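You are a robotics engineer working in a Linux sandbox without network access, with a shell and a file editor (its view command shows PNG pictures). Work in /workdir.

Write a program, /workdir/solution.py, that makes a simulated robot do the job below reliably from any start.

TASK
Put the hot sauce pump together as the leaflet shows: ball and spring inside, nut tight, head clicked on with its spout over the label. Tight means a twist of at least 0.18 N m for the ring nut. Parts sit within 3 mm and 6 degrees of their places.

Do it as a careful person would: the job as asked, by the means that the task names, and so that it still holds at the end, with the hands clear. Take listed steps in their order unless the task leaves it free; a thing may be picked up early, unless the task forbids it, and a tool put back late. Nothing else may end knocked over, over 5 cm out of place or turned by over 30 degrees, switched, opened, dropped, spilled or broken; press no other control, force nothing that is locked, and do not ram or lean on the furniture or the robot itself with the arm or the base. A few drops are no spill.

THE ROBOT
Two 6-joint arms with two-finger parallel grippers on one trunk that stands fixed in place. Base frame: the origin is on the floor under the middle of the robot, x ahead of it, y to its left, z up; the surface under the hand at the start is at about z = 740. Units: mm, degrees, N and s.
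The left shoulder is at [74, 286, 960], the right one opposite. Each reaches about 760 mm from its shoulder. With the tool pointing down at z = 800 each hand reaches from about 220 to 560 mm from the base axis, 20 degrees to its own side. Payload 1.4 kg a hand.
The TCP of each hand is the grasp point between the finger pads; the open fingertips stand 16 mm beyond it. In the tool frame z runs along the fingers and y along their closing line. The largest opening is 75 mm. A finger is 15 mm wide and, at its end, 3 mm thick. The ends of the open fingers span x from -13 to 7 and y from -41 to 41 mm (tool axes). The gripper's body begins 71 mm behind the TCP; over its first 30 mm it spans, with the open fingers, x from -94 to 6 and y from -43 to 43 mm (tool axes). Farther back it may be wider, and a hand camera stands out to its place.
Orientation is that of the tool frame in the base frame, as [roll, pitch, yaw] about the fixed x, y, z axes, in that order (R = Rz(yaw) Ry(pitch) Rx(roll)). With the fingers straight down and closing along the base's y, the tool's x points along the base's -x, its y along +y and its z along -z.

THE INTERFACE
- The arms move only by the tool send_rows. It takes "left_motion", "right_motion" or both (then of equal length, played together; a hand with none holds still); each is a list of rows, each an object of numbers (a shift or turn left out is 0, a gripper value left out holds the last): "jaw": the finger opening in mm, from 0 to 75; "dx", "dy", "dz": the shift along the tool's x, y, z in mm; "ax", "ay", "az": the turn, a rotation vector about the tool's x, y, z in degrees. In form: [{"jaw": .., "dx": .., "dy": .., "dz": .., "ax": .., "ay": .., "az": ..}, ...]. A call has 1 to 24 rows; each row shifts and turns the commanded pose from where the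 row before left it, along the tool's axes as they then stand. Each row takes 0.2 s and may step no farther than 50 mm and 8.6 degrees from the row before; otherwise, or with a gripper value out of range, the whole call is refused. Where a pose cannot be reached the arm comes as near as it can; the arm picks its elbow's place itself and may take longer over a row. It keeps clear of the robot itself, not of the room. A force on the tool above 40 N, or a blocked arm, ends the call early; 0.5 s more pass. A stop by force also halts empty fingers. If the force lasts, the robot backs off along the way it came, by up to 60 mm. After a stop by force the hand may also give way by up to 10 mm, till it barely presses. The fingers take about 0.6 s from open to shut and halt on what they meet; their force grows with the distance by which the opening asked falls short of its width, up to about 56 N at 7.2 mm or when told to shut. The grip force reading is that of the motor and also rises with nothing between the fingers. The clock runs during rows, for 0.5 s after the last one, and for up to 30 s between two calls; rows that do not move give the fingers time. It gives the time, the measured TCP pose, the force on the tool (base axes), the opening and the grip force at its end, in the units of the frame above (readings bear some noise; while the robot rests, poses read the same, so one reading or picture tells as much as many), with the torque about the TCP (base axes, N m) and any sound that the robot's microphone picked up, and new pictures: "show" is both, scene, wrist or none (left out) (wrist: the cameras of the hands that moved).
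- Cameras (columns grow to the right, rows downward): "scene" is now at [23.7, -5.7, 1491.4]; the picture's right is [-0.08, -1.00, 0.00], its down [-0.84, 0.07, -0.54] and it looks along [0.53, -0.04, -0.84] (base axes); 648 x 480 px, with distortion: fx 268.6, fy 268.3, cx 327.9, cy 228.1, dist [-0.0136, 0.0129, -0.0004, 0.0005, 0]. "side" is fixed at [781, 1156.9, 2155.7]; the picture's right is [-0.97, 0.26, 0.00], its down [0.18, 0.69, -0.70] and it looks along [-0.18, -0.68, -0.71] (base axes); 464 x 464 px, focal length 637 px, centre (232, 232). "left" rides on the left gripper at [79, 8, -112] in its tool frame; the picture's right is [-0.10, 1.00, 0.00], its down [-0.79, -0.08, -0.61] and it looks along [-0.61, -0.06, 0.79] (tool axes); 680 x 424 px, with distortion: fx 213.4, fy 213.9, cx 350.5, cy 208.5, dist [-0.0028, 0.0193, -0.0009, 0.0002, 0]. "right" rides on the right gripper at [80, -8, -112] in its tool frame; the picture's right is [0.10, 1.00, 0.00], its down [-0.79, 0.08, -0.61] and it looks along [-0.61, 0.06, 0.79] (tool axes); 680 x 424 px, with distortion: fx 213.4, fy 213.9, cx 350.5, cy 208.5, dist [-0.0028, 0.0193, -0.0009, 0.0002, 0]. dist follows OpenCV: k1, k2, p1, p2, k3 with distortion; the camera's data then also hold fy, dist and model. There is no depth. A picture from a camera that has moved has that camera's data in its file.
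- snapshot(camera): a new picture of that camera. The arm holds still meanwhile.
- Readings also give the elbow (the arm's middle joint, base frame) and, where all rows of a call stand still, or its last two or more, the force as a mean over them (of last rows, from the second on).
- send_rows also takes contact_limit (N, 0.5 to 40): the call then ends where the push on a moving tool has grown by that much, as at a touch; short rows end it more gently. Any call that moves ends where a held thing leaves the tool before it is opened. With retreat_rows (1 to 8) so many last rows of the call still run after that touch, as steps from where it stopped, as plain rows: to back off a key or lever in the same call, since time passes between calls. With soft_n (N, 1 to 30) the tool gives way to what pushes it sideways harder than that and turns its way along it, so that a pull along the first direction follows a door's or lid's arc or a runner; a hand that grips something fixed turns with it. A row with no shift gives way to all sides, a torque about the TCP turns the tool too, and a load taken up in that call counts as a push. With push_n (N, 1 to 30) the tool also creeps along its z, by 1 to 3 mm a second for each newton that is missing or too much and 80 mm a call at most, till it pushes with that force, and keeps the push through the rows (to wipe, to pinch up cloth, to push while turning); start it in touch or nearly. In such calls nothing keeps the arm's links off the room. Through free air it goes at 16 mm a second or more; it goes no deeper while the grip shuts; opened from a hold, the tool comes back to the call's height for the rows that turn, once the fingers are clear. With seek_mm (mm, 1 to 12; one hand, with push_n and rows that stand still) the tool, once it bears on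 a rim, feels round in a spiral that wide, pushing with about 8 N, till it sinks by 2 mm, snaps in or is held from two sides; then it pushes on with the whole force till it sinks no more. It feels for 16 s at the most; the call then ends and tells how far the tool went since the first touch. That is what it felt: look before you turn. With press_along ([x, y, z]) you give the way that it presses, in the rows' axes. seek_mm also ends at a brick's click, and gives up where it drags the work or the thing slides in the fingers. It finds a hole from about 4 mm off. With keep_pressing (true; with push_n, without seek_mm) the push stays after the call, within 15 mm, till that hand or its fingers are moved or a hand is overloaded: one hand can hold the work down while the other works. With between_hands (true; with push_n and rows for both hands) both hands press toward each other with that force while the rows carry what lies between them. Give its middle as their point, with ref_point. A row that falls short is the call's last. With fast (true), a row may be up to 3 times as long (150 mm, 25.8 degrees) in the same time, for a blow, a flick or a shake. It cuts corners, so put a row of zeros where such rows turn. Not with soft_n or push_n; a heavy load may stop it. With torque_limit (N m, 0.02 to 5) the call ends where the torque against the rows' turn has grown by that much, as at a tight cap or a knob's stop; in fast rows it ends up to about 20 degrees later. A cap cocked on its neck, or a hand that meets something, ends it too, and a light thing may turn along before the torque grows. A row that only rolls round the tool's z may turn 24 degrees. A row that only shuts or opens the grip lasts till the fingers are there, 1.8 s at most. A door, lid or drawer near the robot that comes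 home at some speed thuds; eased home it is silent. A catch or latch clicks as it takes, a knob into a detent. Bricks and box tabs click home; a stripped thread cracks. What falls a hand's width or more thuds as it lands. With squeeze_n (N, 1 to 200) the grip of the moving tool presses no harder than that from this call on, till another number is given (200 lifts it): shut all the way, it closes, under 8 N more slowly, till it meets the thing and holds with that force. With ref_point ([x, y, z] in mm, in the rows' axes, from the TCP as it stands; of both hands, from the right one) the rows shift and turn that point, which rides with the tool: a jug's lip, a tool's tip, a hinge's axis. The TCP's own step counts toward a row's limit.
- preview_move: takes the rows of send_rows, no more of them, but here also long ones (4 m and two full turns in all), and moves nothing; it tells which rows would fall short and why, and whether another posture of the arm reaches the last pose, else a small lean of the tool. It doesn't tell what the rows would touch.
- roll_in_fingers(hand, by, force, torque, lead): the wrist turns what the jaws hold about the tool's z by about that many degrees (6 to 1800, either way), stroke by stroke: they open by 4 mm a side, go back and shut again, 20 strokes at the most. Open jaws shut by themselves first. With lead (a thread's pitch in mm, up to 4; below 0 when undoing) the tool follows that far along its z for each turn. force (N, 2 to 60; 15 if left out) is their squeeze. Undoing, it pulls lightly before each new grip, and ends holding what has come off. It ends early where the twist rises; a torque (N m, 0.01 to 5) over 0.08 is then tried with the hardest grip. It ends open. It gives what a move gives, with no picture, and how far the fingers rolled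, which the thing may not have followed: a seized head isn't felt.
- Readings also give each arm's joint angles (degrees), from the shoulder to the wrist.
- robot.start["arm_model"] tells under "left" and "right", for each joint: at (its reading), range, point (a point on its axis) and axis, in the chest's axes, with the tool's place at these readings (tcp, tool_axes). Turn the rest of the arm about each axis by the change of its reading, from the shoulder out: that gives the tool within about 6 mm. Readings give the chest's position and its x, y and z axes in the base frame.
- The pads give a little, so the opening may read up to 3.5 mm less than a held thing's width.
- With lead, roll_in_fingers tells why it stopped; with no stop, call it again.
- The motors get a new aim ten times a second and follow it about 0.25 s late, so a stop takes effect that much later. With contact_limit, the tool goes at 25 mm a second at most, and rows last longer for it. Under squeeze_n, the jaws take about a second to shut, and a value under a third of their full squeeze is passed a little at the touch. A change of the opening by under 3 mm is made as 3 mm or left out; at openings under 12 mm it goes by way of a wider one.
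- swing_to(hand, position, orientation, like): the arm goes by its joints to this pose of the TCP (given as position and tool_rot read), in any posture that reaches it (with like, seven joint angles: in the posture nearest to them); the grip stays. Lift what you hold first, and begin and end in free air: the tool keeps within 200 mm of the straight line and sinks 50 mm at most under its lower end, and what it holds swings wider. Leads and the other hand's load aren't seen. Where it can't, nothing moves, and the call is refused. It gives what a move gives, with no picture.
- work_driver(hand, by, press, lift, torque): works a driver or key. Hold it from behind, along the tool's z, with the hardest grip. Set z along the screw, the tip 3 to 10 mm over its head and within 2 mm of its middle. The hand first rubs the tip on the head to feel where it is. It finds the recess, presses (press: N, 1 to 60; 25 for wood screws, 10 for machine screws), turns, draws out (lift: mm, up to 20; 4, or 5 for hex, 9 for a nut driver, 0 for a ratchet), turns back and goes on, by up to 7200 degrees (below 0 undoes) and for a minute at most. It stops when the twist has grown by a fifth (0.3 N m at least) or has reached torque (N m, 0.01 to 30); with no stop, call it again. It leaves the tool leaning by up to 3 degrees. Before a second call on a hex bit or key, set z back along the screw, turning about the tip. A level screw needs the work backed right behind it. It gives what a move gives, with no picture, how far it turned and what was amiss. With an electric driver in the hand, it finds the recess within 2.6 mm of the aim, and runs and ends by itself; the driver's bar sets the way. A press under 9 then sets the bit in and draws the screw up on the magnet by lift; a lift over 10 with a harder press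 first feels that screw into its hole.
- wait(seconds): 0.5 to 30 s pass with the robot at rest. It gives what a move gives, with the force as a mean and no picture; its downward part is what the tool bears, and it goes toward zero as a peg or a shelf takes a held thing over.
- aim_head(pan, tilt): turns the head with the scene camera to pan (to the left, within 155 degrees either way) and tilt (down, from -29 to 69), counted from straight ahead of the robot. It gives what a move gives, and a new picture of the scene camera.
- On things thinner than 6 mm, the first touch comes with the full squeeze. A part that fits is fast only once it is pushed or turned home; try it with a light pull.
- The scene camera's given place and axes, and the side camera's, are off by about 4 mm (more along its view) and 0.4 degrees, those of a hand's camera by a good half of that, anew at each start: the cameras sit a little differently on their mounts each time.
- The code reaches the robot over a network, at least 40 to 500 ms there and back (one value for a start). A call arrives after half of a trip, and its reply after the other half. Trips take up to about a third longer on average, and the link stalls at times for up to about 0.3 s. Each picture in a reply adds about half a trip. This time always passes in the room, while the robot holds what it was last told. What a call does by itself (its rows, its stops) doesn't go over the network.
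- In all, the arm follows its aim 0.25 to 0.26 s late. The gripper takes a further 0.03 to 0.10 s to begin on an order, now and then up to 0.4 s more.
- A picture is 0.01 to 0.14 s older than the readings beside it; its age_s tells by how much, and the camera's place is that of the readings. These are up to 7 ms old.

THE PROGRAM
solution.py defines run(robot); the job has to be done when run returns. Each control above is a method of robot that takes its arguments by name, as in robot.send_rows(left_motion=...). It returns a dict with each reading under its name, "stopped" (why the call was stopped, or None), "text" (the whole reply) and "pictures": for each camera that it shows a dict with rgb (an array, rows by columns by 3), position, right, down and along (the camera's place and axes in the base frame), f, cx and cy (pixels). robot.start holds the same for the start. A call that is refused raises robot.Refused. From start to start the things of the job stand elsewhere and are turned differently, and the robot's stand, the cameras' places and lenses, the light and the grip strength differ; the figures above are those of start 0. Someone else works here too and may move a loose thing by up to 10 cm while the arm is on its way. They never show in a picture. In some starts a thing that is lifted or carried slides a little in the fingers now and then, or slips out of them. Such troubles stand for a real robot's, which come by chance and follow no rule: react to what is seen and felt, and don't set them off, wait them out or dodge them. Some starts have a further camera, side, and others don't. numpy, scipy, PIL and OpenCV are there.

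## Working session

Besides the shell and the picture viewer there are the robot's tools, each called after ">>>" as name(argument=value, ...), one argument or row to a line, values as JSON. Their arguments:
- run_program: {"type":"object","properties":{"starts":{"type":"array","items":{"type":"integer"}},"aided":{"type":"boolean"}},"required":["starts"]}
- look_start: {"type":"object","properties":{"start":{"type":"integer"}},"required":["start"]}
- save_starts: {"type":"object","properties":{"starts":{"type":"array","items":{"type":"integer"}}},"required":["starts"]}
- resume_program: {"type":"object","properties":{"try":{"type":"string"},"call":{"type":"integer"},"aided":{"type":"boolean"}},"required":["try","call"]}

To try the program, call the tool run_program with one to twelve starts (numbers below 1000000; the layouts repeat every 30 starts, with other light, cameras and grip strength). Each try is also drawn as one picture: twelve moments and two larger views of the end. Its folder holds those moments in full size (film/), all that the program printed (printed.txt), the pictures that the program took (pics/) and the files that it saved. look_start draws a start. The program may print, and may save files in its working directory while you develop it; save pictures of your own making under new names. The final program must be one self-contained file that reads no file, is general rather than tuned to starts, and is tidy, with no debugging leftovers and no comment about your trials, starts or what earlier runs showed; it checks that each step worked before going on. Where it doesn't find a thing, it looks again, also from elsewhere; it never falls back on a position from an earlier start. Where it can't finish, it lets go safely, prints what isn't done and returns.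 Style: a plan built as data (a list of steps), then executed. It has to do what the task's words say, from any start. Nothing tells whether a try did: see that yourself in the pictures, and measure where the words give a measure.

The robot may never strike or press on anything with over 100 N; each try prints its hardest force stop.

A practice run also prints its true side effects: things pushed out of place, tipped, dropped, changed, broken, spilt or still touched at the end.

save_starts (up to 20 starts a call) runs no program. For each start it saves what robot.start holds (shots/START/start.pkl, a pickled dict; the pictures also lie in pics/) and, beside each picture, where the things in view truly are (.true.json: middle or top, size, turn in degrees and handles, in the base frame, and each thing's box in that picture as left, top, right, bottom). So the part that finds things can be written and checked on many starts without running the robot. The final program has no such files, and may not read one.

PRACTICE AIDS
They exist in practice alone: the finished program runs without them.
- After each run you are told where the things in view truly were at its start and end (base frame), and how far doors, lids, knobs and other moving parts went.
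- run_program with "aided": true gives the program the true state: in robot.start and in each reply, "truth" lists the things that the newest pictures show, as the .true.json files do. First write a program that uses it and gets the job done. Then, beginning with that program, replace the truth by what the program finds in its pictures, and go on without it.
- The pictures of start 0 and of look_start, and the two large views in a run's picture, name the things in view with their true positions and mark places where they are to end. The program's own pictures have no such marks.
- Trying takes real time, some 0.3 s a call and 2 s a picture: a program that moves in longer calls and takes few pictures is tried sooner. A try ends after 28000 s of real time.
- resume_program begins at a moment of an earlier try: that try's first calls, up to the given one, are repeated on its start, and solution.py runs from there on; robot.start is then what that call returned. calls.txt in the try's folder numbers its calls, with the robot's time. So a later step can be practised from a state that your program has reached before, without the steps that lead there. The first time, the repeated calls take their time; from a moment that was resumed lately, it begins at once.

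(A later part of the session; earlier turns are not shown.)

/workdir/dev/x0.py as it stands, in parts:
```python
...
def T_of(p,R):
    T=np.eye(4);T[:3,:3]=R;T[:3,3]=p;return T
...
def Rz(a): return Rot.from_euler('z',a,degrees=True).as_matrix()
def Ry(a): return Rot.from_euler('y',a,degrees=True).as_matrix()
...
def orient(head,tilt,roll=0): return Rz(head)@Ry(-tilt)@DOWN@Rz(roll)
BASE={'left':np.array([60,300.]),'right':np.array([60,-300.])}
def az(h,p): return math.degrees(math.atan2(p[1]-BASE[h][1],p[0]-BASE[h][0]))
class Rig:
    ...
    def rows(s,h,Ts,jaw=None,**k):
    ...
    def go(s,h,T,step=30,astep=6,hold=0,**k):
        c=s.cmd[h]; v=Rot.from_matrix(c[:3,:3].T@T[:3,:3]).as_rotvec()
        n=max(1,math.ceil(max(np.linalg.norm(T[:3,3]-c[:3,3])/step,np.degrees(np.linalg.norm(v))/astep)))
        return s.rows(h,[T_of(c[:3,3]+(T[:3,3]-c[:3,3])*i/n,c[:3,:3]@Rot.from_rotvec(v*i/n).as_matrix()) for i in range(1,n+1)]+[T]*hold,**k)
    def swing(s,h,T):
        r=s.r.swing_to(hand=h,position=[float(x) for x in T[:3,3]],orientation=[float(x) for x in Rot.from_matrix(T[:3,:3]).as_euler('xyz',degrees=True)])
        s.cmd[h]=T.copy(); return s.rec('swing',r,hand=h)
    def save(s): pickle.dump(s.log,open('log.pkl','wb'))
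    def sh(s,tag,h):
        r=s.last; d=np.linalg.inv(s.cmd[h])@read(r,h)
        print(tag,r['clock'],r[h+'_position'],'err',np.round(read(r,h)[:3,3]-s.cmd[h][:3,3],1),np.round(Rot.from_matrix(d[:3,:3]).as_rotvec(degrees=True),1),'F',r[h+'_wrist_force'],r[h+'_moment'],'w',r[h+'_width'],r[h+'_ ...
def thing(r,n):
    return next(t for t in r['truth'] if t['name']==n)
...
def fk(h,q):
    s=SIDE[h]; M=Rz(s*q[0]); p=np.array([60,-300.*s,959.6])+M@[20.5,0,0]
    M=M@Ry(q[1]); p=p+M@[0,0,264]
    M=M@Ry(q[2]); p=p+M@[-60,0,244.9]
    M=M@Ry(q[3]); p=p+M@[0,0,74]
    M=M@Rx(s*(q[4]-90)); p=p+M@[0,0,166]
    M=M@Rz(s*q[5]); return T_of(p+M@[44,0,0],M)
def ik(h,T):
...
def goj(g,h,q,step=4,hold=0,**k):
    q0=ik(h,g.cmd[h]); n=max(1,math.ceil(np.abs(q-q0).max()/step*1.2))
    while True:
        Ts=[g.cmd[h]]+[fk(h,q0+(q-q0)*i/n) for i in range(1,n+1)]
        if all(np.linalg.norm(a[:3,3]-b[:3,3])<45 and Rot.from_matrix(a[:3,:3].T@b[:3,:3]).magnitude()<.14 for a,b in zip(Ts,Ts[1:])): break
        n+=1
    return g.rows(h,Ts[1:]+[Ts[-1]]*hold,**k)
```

View /workdir/v/a.png

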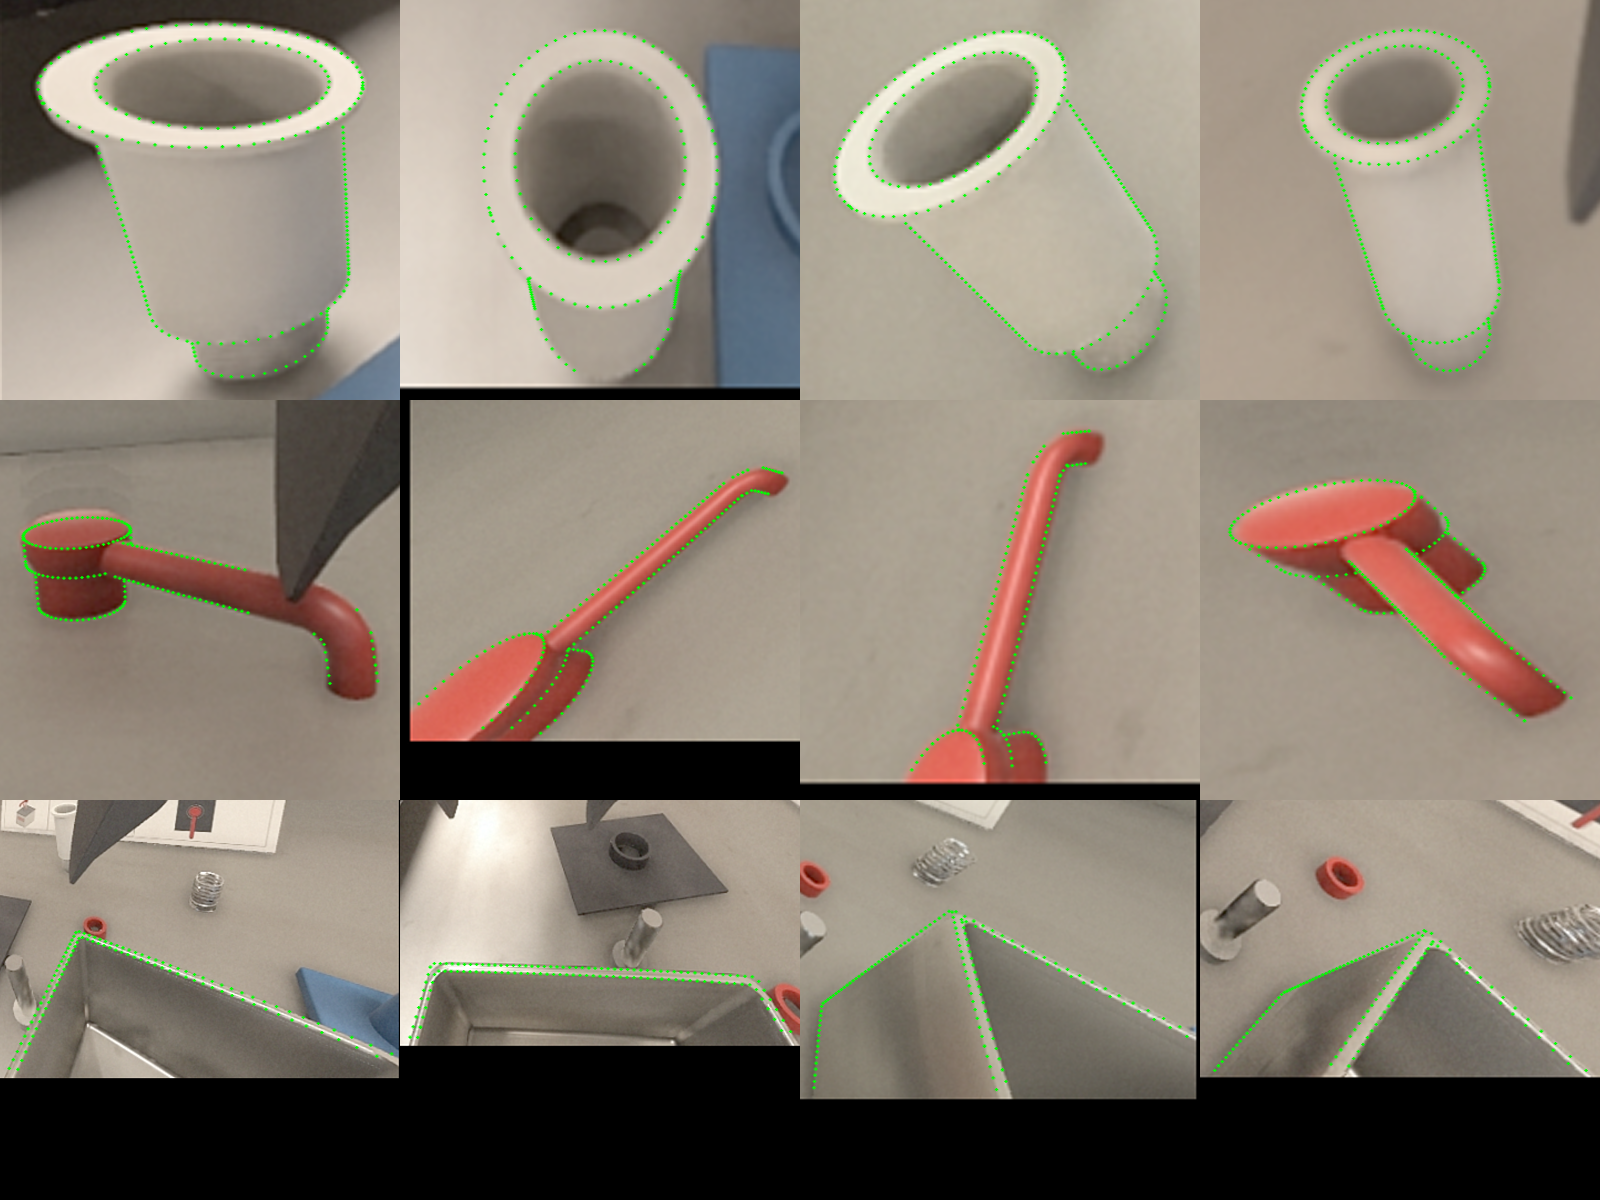

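```bash
cd /workdir; cat dev/x0.py > solution.py; cat >> solution.py <<'E'
def run(robot):
    sys.stdout=open('out.txt','w')
    g=Rig(robot); st=robot.start; np.set_printoptions(precision=2,suppress=True,linewidth=150)
    park=np.array([-35,-10,95,70,90,0.])
    try:
        for h in BASE: goj(g,h,park)
        h='right'; p=[385,-40,830]; T=T_of(p,orient(az(h,p),8)); goj(g,h,ik(h,T_of([385,-40,920],T[:3,:3]))); g.go(h,T); g.swing(h,T); g.sh('swing',h); q0=ik(h,T)
        seq=list(np.arange(.2,1.01,.2))+list(np.arange(.8,-1.01,-.2))+list(np.arange(-.8,.61,.2))
        for tag,d in (('r1',[1,0,2,0,0,0]),('r2',[0,0,0,1.6,1.6,0])):
            for a in seq:
                g.rows(h,[fk(h,q0+a*np.array(d))]*2,show='wrist'); g.log[-1]['tag']=tag
        for k in range(5):
            g.rows(h,[fk(h,q0+a*np.array([.9,1.6,-1.6,1.5,1.3,2.5])) for a in [(-1)**(i//2+k)*(1-(i//2)/11) for i in range(22)]+[0,0]],show='wrist'); g.log[-1]['tag']='dith'
        g.go(h,T_of([385,-40,930],T[:3,:3]))
        j=thing(st,'steel sauce jar'); c=np.array(j['centre']); n=Rz(j['yaw'])@[0,-1,0]; p=c+n*53*0+Rz(j['yaw'])@[0,-73,0]
        p=c+Rz(j['yaw'])@[-53,0,0]; R=orient(j['yaw'],0,90); R=Rz(j['yaw'])@Ry(-12)@Rz(-j['yaw'])@R
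        for name,R in (('a',R),('b',R@Rz(180))):
            q=ik(h,T_of([p[0],p[1],900],R)); print(name,q)
            if q is not None and abs(q[5])<112: break
        goj(g,h,q); g.rows(h,[g.cmd[h]]*3,jaw=50,show='wrist'); g.sh('above',h)
        g.go(h,T_of([p[0],p[1],828],R),step=10,hold=3); g.sh('down',h)
        g.rows(h,[g.cmd[h]]*6,jaw=0,show='wrist'); g.sh('grip',h)
        for z in (850,870,890,910,930,900,880,860,850,840):
            g.go(h,T_of([p[0],p[1],z],R),step=8,hold=3,show='scene' if z==930 else 'none'); g.sh('lift %d'%z,h); print(thing(g.last,'steel sauce jar'),g.last.get('right_mean force'))
        g.rows(h,[g.cmd[h]]*5,jaw=45); g.go(h,T_of([p[0],p[1],910],R),step=10,jaw=45)
    finally: g.save(); sys.stdout.flush()
E
```

```text
(no output)
```

>>> run_program(
  starts=[2],
  aided=true,
)

```text
start 2: the program ran to its end; ended at 148 s after 74 calls; force stops 0; side effects: none; picture: runs/009_start2/film.png
truly, at the start (base frame, mm): steel sauce jar middle [568.0, 6.0, 796.0], turned 32.0 degrees; pump lid middle [374.0, -48.0, 755.0], turned -86.0 degrees; pump barrel middle [259.0, -193.0, 792.0], turned 95.0 degrees; valve ball middle [349.0, -268.0, 761.0], turned -26.0 degrees; pump spring middle [416.0, -194.0, 774.0], turned -132.0 degrees; pump plunger middle [353.0, -395.0, 780.0], turned 76.0 degrees; portion collar middle [386.0, 54.0, 747.0], turned -96.0 degrees; ring nut middle [533.0, -423.0, 750.0], turned -32.0 degrees; spout head middle [556.0, 259.0, 754.0], turned -15.0 degrees; drying board middle [345.0, -229.0, 762.0], turned -100.0 degrees
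truly, at the end (base frame, mm): steel sauce jar middle [542.0, -20.0, 796.0], turned 33.0 degrees; pump lid middle [374.0, -48.0, 755.0], turned -86.0 degrees; pump barrel middle [259.0, -193.0, 792.0], turned 95.0 degrees; valve ball middle [349.0, -268.0, 761.0], turned -26.0 degrees; pump spring middle [416.0, -194.0, 774.0], turned -132.0 degrees; pump plunger middle [353.0, -395.0, 780.0], turned 76.0 degrees; portion collar middle [386.0, 54.0, 747.0], turned -96.0 degrees; ring nut middle [533.0, -423.0, 750.0], turned -32.0 degrees; spout head middle [556.0, 259.0, 754.0], turned -15.0 degrees; pump leaflet middle [826.0, -99.0, 873.0], turned -82.0 degrees; drying board middle [345.0, -229.0, 762.0], turned -100.0 degrees
```

```bash
cd /workdir; ls; ls dev src runs; cat runs/009_start2/out.txt | head -100
```

```text
dev
pics
runs
shots
solution.py
src
start0
tab.py
v
dev:
cal0.py
crops.py
dims.py
dims2.py
err.pkl
errfit.py
fingers.py
kinfit.py
lib.py
mos.py
plot.py
x0.py

runs:
002_start1
004_start1
005_start1
006_start1
007_start2
007_start4
008_start4
009_start2

src:
a_geometry.py
b_solids.py
swing 17.3 [385.1, -35.9, 837.5] err [0.1 4.1 7.5] [-0.4 -0.9  0.4] F [0.7, 1.3, 1.1] [0.04, 0.04, -0.02] w 75.0 0.0 [38.9, 39.2, 0.0, 83.8, 48.1, 89.6, 0.6] None
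a [25.94 57.45 38.76 71.85 88.74 84.07]
above 118.3 [521.5, -20.9, 908.2] err [-1.6  1.2  8.2] [-0.7 -0.6 -0.9] F [-6.7, -2.5, -1.0] [-0.02, -0.05, 0.03] w 50.1 0.1 [26.3, 56.3, 0.0, 39.1, 71.8, 89.4, 83.6] None
down 121.5 [524.8, -19.3, 842.6] err [ 1.7  2.8 14.6] [-1.1 -0.7 -0.8] F [-0.4, 0.8, 1.3] [-0.03, 0.0, 0.01] w 50.1 0.0 [26.3, 56.8, 0.0, 53.1, 57.0, 89.4, 83.7] None
grip 123.7 [512.7, -26.8, 839.8] err [-10.4  -4.7  11.8] [2.6 0.2 1.1] F [0.6, 1.0, 4.7] [-0.53, 0.5, -0.14] w 3.9 53.3 [26.0, 56.8, 0.0, 53.3, 60.5, 88.8, 85.1] None
lift 850 125.9 [513.1, -26.6, 840.9] err [-10.   -4.5  -9.1] [2.9 0.2 1.1] F [-5.5, -1.9, -3.4] [-0.25, 0.44, -0.12] w 3.9 54.2 [26.0, 57.2, 0.0, 52.3, 61.5, 88.8, 85.1] None
{'name': 'steel sauce jar', 'centre': [561.0, 2.0, 802.0], 'size': [110.0, 150.0, 113.0], 'yaw': 33.0, 'tilt': 8, 'foot_top_z': [739.0, 866.0]} [-6.01, -1.65, -3.64]
lift 870 127.9 [513.8, -26.5, 842.1] err [ -9.3  -4.4 -27.9] [3.5 0.2 1. ] F [-5.5, -1.2, -10.5] [-0.04, 0.51, -0.08] w 3.9 54.2 [26.0, 58.5, 0.0, 49.5, 63.6, 88.9, 85.0] None
{'name': 'steel sauce jar', 'centre': [561.0, 3.0, 802.0], 'size': [110.0, 150.0, 113.0], 'yaw': 33.0, 'tilt': 7, 'foot_top_z': [739.0, 865.0]} [-5.45, -1.42, -9.72]
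lift 890 129.9 [506.4, -34.4, 843.9] err [-16.7 -12.3 -46.1] [ 7.3 -0.6  1.4] F [-5.7, -2.8, -13.4] [-0.02, 0.64, -0.15] w 3.9 54.5 [25.9, 60.3, 0.0, 45.2, 69.9, 90.0, 85.4] None
{'name': 'steel sauce jar', 'centre': [552.0, -8.0, 799.0], 'size': [110.0, 150.0, 113.0], 'yaw': 32.0, 'tilt': 3, 'foot_top_z': [740.0, 858.0]} [-5.93, -2.31, -13.1]
lift 910 131.9 [495.1, -43.8, 849.4] err [-28.  -21.7 -60.6] [12.1 -1.5  0.5] F [-9.3, -4.4, -17.3] [-0.33, 0.66, -0.05] w 3.9 53.2 [25.9, 63.0, 0.0, 38.4, 78.6, 91.4, 84.5] None
{'name': 'steel sauce jar', 'centre': [537.0, -20.0, 799.0], 'size': [110.0, 150.0, 113.0], 'yaw': 33.0, 'tilt': 3, 'foot_top_z': [739.0, 859.0]} [-9.48, -4.54, -17.05]
lift 930 133.9 [506.3, -39.0, 868.5] err [-16.8 -16.9 -61.5] [10.4 -1.7  0.2] F [-3.8, -2.6, -16.4] [-0.26, 0.57, -0.04] w 4.2 53.9 [25.9, 69.2, 0.0, 21.6, 87.4, 91.5, 84.3] None
{'name': 'steel sauce jar', 'centre': [549.0, -15.0, 819.0], 'size': [110.0, 150.0, 113.0], 'yaw': 33.0, 'tilt': 2, 'foot_top_z': [759.0, 878.0]} [-5.2, -2.38, -16.33]
lift 900 136.2 [498.9, -43.6, 845.7] err [-24.2 -21.5 -54.3] [11.1 -1.4  0.4] F [7.7, 2.8, -7.0] [-0.08, 0.19, -0.07] w 3.9 54.4 [25.8, 62.7, 0.0, 39.8, 76.5, 91.2, 84.2] None
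{'name': 'steel sauce jar', 'centre': [542.0, -20.0, 797.0], 'size': [110.0, 150.0, 113.0], 'yaw': 33.0, 'tilt': 1, 'foot_top_z': [740.0, 854.0]} [7.48, 2.82, -7.29]
lift 880 138.2 [497.8, -43.8, 843.6] err [-25.3 -21.7 -36.4] [10.1 -1.3  0.2] F [7.4, 3.1, -2.9] [-0.41, 0.6, -0.04] w 3.9 54.1 [25.8, 60.4, 0.0, 44.7, 72.9, 91.1, 84.2] None
{'name': 'steel sauce jar', 'centre': [542.0, -20.0, 796.0], 'size': [110.0, 150.0, 113.0], 'yaw': 33.0, 'tilt': 0, 'foot_top_z': [740.0, 853.0]} [7.47, 2.4, -2.54]
lift 860 140.2 [497.7, -43.5, 842.1] err [-25.4 -21.4 -17.9] [ 9.1 -1.3  0.1] F [5.9, 2.5, 2.6] [-0.57, 0.72, -0.02] w 4.2 53.7 [25.7, 58.6, 0.0, 48.4, 70.0, 91.0, 84.0] None
{'name': 'steel sauce jar', 'centre': [542.0, -20.0, 797.0], 'size': [110.0, 150.0, 113.0], 'yaw': 33.0, 'tilt': 0, 'foot_top_z': [740.0, 853.0]} [6.18, 1.81, 2.75]
lift 850 142.0 [497.7, -43.5, 841.6] err [-25.4 -21.4  -8.4] [ 8.7 -1.3  0.1] F [4.4, 1.4, 4.3] [-0.63, 0.69, 0.01] w 4.2 53.9 [25.7, 58.0, 0.0, 49.6, 69.0, 90.9, 84.0] None
{'name': 'steel sauce jar', 'centre': [542.0, -20.0, 797.0], 'size': [110.0, 150.0, 113.0], 'yaw': 33.0, 'tilt': 0, 'foot_top_z': [740.0, 853.0]} [4.81, 0.79, 4.98]
lift 840 143.8 [497.4, -43.7, 841.2] err [-25.7 -21.6   1.2] [ 7.9 -1.3  0.1] F [3.9, 0.4, 7.2] [-0.72, 0.68, -0.07] w 4.5 53.9 [25.7, 56.9, 0.0, 52.0, 66.9, 90.8, 83.9] None
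{'name': 'steel sauce jar', 'centre': [542.0, -20.0, 797.0], 'size': [110.0, 150.0, 113.0], 'yaw': 33.0, 'tilt': 0, 'foot_top_z': [740.0, 853.0]} [3.87, 0.14, 7.96]
```

```bash
cd /workdir; cat dev/x0.py; cat src/a_geometry.py src/b_solids.py; cat dev/lib.py
```

```text
import numpy as np, time, os, sys, pickle, math
from scipy.spatial.transform import Rotation as Rot
def T_of(p,R):
    T=np.eye(4);T[:3,:3]=R;T[:3,3]=p;return T
def read(r,h):
    return T_of(r[h+'_position'], Rot.from_euler('xyz',r[h+'_tool_rot'],degrees=True).as_matrix())
def Rz(a): return Rot.from_euler('z',a,degrees=True).as_matrix()
def Ry(a): return Rot.from_euler('y',a,degrees=True).as_matrix()
def Rx(a): return Rot.from_euler('x',a,degrees=True).as_matrix()
DOWN=np.diag([-1.,1,-1])
def orient(head,tilt,roll=0): return Rz(head)@Ry(-tilt)@DOWN@Rz(roll)
BASE={'left':np.array([60,300.]),'right':np.array([60,-300.])}
def az(h,p): return math.degrees(math.atan2(p[1]-BASE[h][1],p[0]-BASE[h][0]))
class Rig:
    def __init__(s,robot):
        s.r=robot; s.last=robot.start; s.cmd={h:read(robot.start,h) for h in BASE}; s.log=[]
    def rec(s,tag,r,**k):
        d={a:b for a,b in r.items() if a!='text'}; d['tag']=tag; d['cmd']={h:s.cmd[h].copy() for h in BASE}; d.update(k); s.log.append(d)
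        if 'clock' in r: s.last=r
        return r
    def rows(s,h,Ts,jaw=None,**k):
        r=None
        for i in range(0,len(Ts),24):
            rows=[];c=s.cmd[h]
            for T in Ts[i:i+24]:
                d=np.linalg.inv(c)@T; v=Rot.from_matrix(d[:3,:3]).as_rotvec(degrees=True)
                row=dict(zip(('dx','dy','dz','ax','ay','az'),map(float,[*d[:3,3],*v])))
                if jaw is not None: row['jaw']=jaw
                rows.append(row); c=T
            s.cmd[h]=c
            kk=dict(k)
            if i+24<len(Ts): kk.pop('show',None)
            r=s.rec('rows',s.r.send_rows(**{h+'_motion':rows},**kk),hand=h)
            if r['stopped']: print('STOP',r['stopped']); break
        return r
    def go(s,h,T,step=30,astep=6,hold=0,**k):
        c=s.cmd[h]; v=Rot.from_matrix(c[:3,:3].T@T[:3,:3]).as_rotvec()
        n=max(1,math.ceil(max(np.linalg.norm(T[:3,3]-c[:3,3])/step,np.degrees(np.linalg.norm(v))/astep)))
        return s.rows(h,[T_of(c[:3,3]+(T[:3,3]-c[:3,3])*i/n,c[:3,:3]@Rot.from_rotvec(v*i/n).as_matrix()) for i in range(1,n+1)]+[T]*hold,**k)
    def swing(s,h,T):
        r=s.r.swing_to(hand=h,position=[float(x) for x in T[:3,3]],orientation=[float(x) for x in Rot.from_matrix(T[:3,:3]).as_euler('xyz',degrees=True)])
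        s.cmd[h]=T.copy(); return s.rec('swing',r,hand=h)
    def save(s): pickle.dump(s.log,open('log.pkl','wb'))
    def sh(s,tag,h):
        r=s.last; d=np.linalg.inv(s.cmd[h])@read(r,h)
        print(tag,r['clock'],r[h+'_position'],'err',np.round(read(r,h)[:3,3]-s.cmd[h][:3,3],1),np.round(Rot.from_matrix(d[:3,:3]).as_rotvec(degrees=True),1),'F',r[h+'_wrist_force'],r[h+'_moment'],'w',r[h+'_width'],r[h+'_grip_force'],r[h+'_joint angles'],r['stopped'])
def thing(r,n):
    return next(t for t in r['truth'] if t['name']==n)
SIDE={'left':-1,'right':1}
def fk(h,q):
    s=SIDE[h]; M=Rz(s*q[0]); p=np.array([60,-300.*s,959.6])+M@[20.5,0,0]
    M=M@Ry(q[1]); p=p+M@[0,0,264]
    M=M@Ry(q[2]); p=p+M@[-60,0,244.9]
    M=M@Ry(q[3]); p=p+M@[0,0,74]
    M=M@Rx(s*(q[4]-90)); p=p+M@[0,0,166]
    M=M@Rz(s*q[5]); return T_of(p+M@[44,0,0],M)
def ik(h,T):
    s=SIDE[h]; W=T[:3,3]-T[:3,:3]@[44,0,166]-[60,-300*s,959.6]
    a=math.degrees(math.atan2(W[1],W[0])); M=Rz(-a)@T[:3,:3]; z=M[:,2]
    b=-math.degrees(math.asin(z[1])); ph=math.degrees(math.atan2(z[0],z[2]))%360
    N=(Ry(ph)@Rx(b)).T@M; c=math.degrees(math.atan2(N[1,0],N[0,0]))
    r=math.hypot(W[0],W[1])-20.5-74*math.sin(math.radians(ph)); zz=W[2]-74*math.cos(math.radians(ph))
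    l3=math.hypot(60,244.9); d=math.hypot(r,zz); cs=(d*d-264**2-l3**2)/(2*264*l3)
    if abs(cs)>1: return None
    e=math.acos(cs); q2=math.degrees(math.atan2(r,zz)-math.atan2(l3*math.sin(e),264+l3*math.cos(e))); q3=math.degrees(e+math.atan2(60,244.9))
    return np.array([s*a,q2,q3,ph-q2-q3,90+s*b,s*c])
def joints(r,h): return np.delete(np.array(r[h+'_joint angles']),2)
def goj(g,h,q,step=4,hold=0,**k):
    q0=ik(h,g.cmd[h]); n=max(1,math.ceil(np.abs(q-q0).max()/step*1.2))
    while True:
        Ts=[g.cmd[h]]+[fk(h,q0+(q-q0)*i/n) for i in range(1,n+1)]
        if all(np.linalg.norm(a[:3,3]-b[:3,3])<45 and Rot.from_matrix(a[:3,:3].T@b[:3,:3]).magnitude()<.14 for a,b in zip(Ts,Ts[1:])): break
        n+=1
    return g.rows(h,Ts[1:]+[Ts[-1]]*hold,**k)
import math
from dataclasses import dataclass, field

import cv2
import numpy as np
from scipy import ndimage
from scipy.spatial.transform import Rotation

# --------------------------------------------------------------------------- geometry (mm, degrees)

X, Y, Z = np.eye(3)
TABLE = 740.0


def norm(v):
    return float(np.linalg.norm(v))


def unit(v):
    v = np.asarray(v, float)
    return v / (np.linalg.norm(v, axis=-1, keepdims=True) + 1e-12)


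def turn(vector):
    """Rotation matrix of a rotation vector."""
    return cv2.Rodrigues(np.radians(np.asarray(vector, float)))[0]


def turn_of(matrix):
    """Rotation vector of a rotation matrix."""
    return Rotation.from_matrix(matrix[:3, :3]).as_rotvec(degrees=True)


def frame(position=(0, 0, 0), axes=np.eye(3)):
    pose = np.eye(4)
    pose[:3, :3], pose[:3, 3] = axes, position
    return pose


def inverse(pose):
    return frame(-pose[:3, :3].T @ pose[:3, 3], pose[:3, :3].T)


def carry(pose, points):
    return np.asarray(points, float) @ pose[:3, :3].T + pose[:3, 3]


def moved(pose, shift):
    return frame(pose[:3, 3] + shift, pose[:3, :3])


def nudged(pose, step):
    """The pose shifted by step[:3] and turned about its own origin by step[3:], in the outer axes."""
    return frame(pose[:3, 3] + step[:3], turn(step[3:]) @ pose[:3, :3])


def gap(pose, origin):
    """The step that nudges origin to pose."""
    return np.r_[pose[:3, 3] - origin[:3, 3], turn_of(pose[:3, :3] @ origin[:3, :3].T)]


def swing_onto(a, b):
    """The shortest rotation that takes direction a to direction b."""
    axis = np.cross(a, b)
    if norm(axis) < 1e-9:
        axis = np.cross(a, X if abs(unit(a)[0]) < 0.9 else Y)
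    return turn(unit(axis) * angle_between(a, b))


def angle_between(a, b):
    return math.degrees(math.atan2(norm(np.cross(a, b)), np.dot(a, b)))


def bearing(v):
    return math.degrees(math.atan2(v[1], v[0]))


def toward(degrees):
    return np.array([math.cos(math.radians(degrees)), math.sin(math.radians(degrees)), 0.0])


def wrap(degrees, period=360.0):
    return (degrees + period / 2) % period - period / 2


def flat(v):
    return np.array([v[0], v[1], 0.0])


# --------------------------------------------------------------------------- solids and their edges
# edges(eye) gives points, tangents, outward directions and whether each point lies on the outline;
# depth(eye, ends) gives how far each sight line from the eye to an end runs through the solid.


def span_between(origin, step, low, high):
    step = np.where(np.abs(step) < 1e-9, 1e-9, step)
    a, b = (low - origin) / step, (high - origin) / step
    return np.minimum(a, b), np.maximum(a, b)


def span_within(origin, step, radius):
    a = np.einsum("ij,ij->i", step, step) + 1e-12
    b = step @ origin
    root = np.sqrt(np.maximum(b * b - a * (origin @ origin - radius ** 2), 0))
    return (-b - root) / a, (-b + root) / a


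def overlap(*spans):
    low, high = 0.0, 1.0
    for a, b in spans:
        low, high = np.maximum(low, a), np.minimum(high, b)
    return np.maximum(high - low, 0)


def spokes(count):
    a = (np.arange(count) + 0.5) * 2 * math.pi / count
    return np.c_[np.cos(a), np.sin(a), np.zeros(count)]


def segment(a, b, outward, outline, pitch):
    count = max(2, int(norm(b - a) / pitch))
    share = (np.arange(count)[:, None] + 0.5) / count
    return a + share * (b - a), np.tile(unit(b - a), (count, 1)), np.tile(outward, (count, 1)), np.full(count, outline)


@dataclass
class Round:
    """A cylinder along z, with a bore if that is given."""
    radius: float
    low: float
    high: float
    bore: float = 0.0
    rims: str = "low high"
    at: np.ndarray = None

    def edges(self, eye, pitch):
        found = []
        for name, z, up in (("low", self.low, -1), ("high", self.high, 1)):
            for radius, side in ((self.radius, 1), (self.bore, -1)):
                if radius and name in self.rims:
                    out = spokes(max(12, int(2 * math.pi * radius / pitch)))
                    points = radius * out + z * Z
                    wall_seen = side * np.einsum("ij,ij->i", out, eye - points) > 0
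                    face_seen = up * (eye[2] - z) > 0
                    outward = side * out if face_seen else np.tile(up * Z, (len(out), 1))
                    keep = wall_seen | face_seen
                    found.append((points[keep], np.cross(Z, out)[keep], outward[keep], (wall_seen != face_seen)[keep]))
        away = norm(eye[:2])
        if away > self.radius:
            for side in (-1, 1):
                out = toward(bearing(eye) + side * math.degrees(math.acos(self.radius / away)))
                found.append(segment(self.radius * out + self.low * Z, self.radius * out + self.high * Z, out, True, pitch))
        return found

    def depth(self, eye, ends):
        step = ends - eye
        spans = [span_between(eye[2], step[:, 2], self.low, self.high), span_within(eye[:2], step[:, :2], self.radius)]
        inside = overlap(*spans)
        if self.bore:
            inside = inside - overlap(*spans, span_within(eye[:2], step[:, :2], self.bore))
        return inside * np.linalg.norm(step, axis=1)


@dataclass
class Block:
    """A box about the z axis; with a wall it is open at the top and at the bottom."""
    half_x: float
    half_y: float
    low: float
    high: float
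    wall: float = 0.0
    rims: str = "low high"
    creases: bool = True
    at: np.ndarray = None

    def edges(self, eye, pitch):
        low, high = np.array([-self.half_x, -self.half_y, self.low]), np.array([self.half_x, self.half_y, self.high])
        seen, found = (eye < low, eye > high), []
        for along, i, j in ((0, 1, 2), (1, 0, 2), (2, 0, 1)):
            for m, n in ((0, 0), (0, 1), (1, 0), (1, 1)):
                if along != 2 and ("low", "high")[n] not in self.rims or not (seen[m][i] or seen[n][j]):
                    continue
                if seen[m][i] and seen[n][j] and not self.creases:
                    continue
                a, outward = low.copy(), np.zeros(3)
                a[i], a[j] = (low, high)[m][i], (low, high)[n][j]
                b = a.copy()
                b[along] = high[along]
                outward[i if seen[n][j] else j] = 2 * (m if seen[n][j] else n) - 1
                found.append(segment(a, b, outward, seen[m][i] != seen[n][j], 1.5 * pitch))
        return found

    def depth(self, eye, ends):
        step = ends - eye

        def sides(inset):
            return [span_between(eye[i], step[:, i], inset - half, half - inset)
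                    for i, half in enumerate((self.half_x, self.half_y))]

        spans = [span_between(eye[2], step[:, 2], self.low, self.high)] + sides(0)
        inside = overlap(*spans)
        if self.wall:
            inside = inside - overlap(*spans, *sides(self.wall))
        return inside * np.linalg.norm(step, axis=1)


@dataclass
class Sphere:
    radius: float
    at: np.ndarray = None

    def edges(self, eye, pitch):
        sine = self.radius / norm(eye)
        ring = spokes(max(12, int(2 * math.pi * self.radius / pitch))) @ swing_onto(Z, eye).T
        out = sine * unit(eye) + math.sqrt(max(1 - sine ** 2, 0)) * ring
        return [(self.radius * out, np.cross(unit(eye), ring), out, np.full(len(out), True))]

    def depth(self, eye, ends):
        step = ends - eye
        return overlap(span_within(eye, step, self.radius)) * np.linalg.norm(step, axis=1)


@dataclass
class Shape:
    """The solids of one thing. Its tint is the way its colour differs from what is usually behind it."""
    solids: list
    tint: tuple = (0, 0, 0)

    def edges(self, eye, pitch):
        found = []
        for solid in self.solids:
            if solid.at is None:
                found += solid.edges(eye, pitch)
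            else:
                axes = solid.at[:3, :3].T
                found += [(carry(solid.at, p), t @ axes, o @ axes, outline)
                          for p, t, o, outline in solid.edges(carry(inverse(solid.at), eye), pitch)]
        return [np.concatenate(column) for column in zip(*found)]

    def depth(self, eye, ends):
        total = np.zeros(len(ends))
        for solid in self.solids:
            if solid.at is None:
                total += solid.depth(eye, ends)
            else:
                back = inverse(solid.at)
                total += solid.depth(carry(back, eye), carry(back, ends))
        return total


import sys,glob,pickle,time,os
def load(*prefixes,ns=None):
    ns={'__name__':'__main__'} if ns is None else ns
    for f in sorted(glob.glob('/workdir/src/*.py')):
        if not prefixes or os.path.basename(f)[0] in prefixes: exec(compile(open(f).read(),f,'exec'),ns)
    return ns
```

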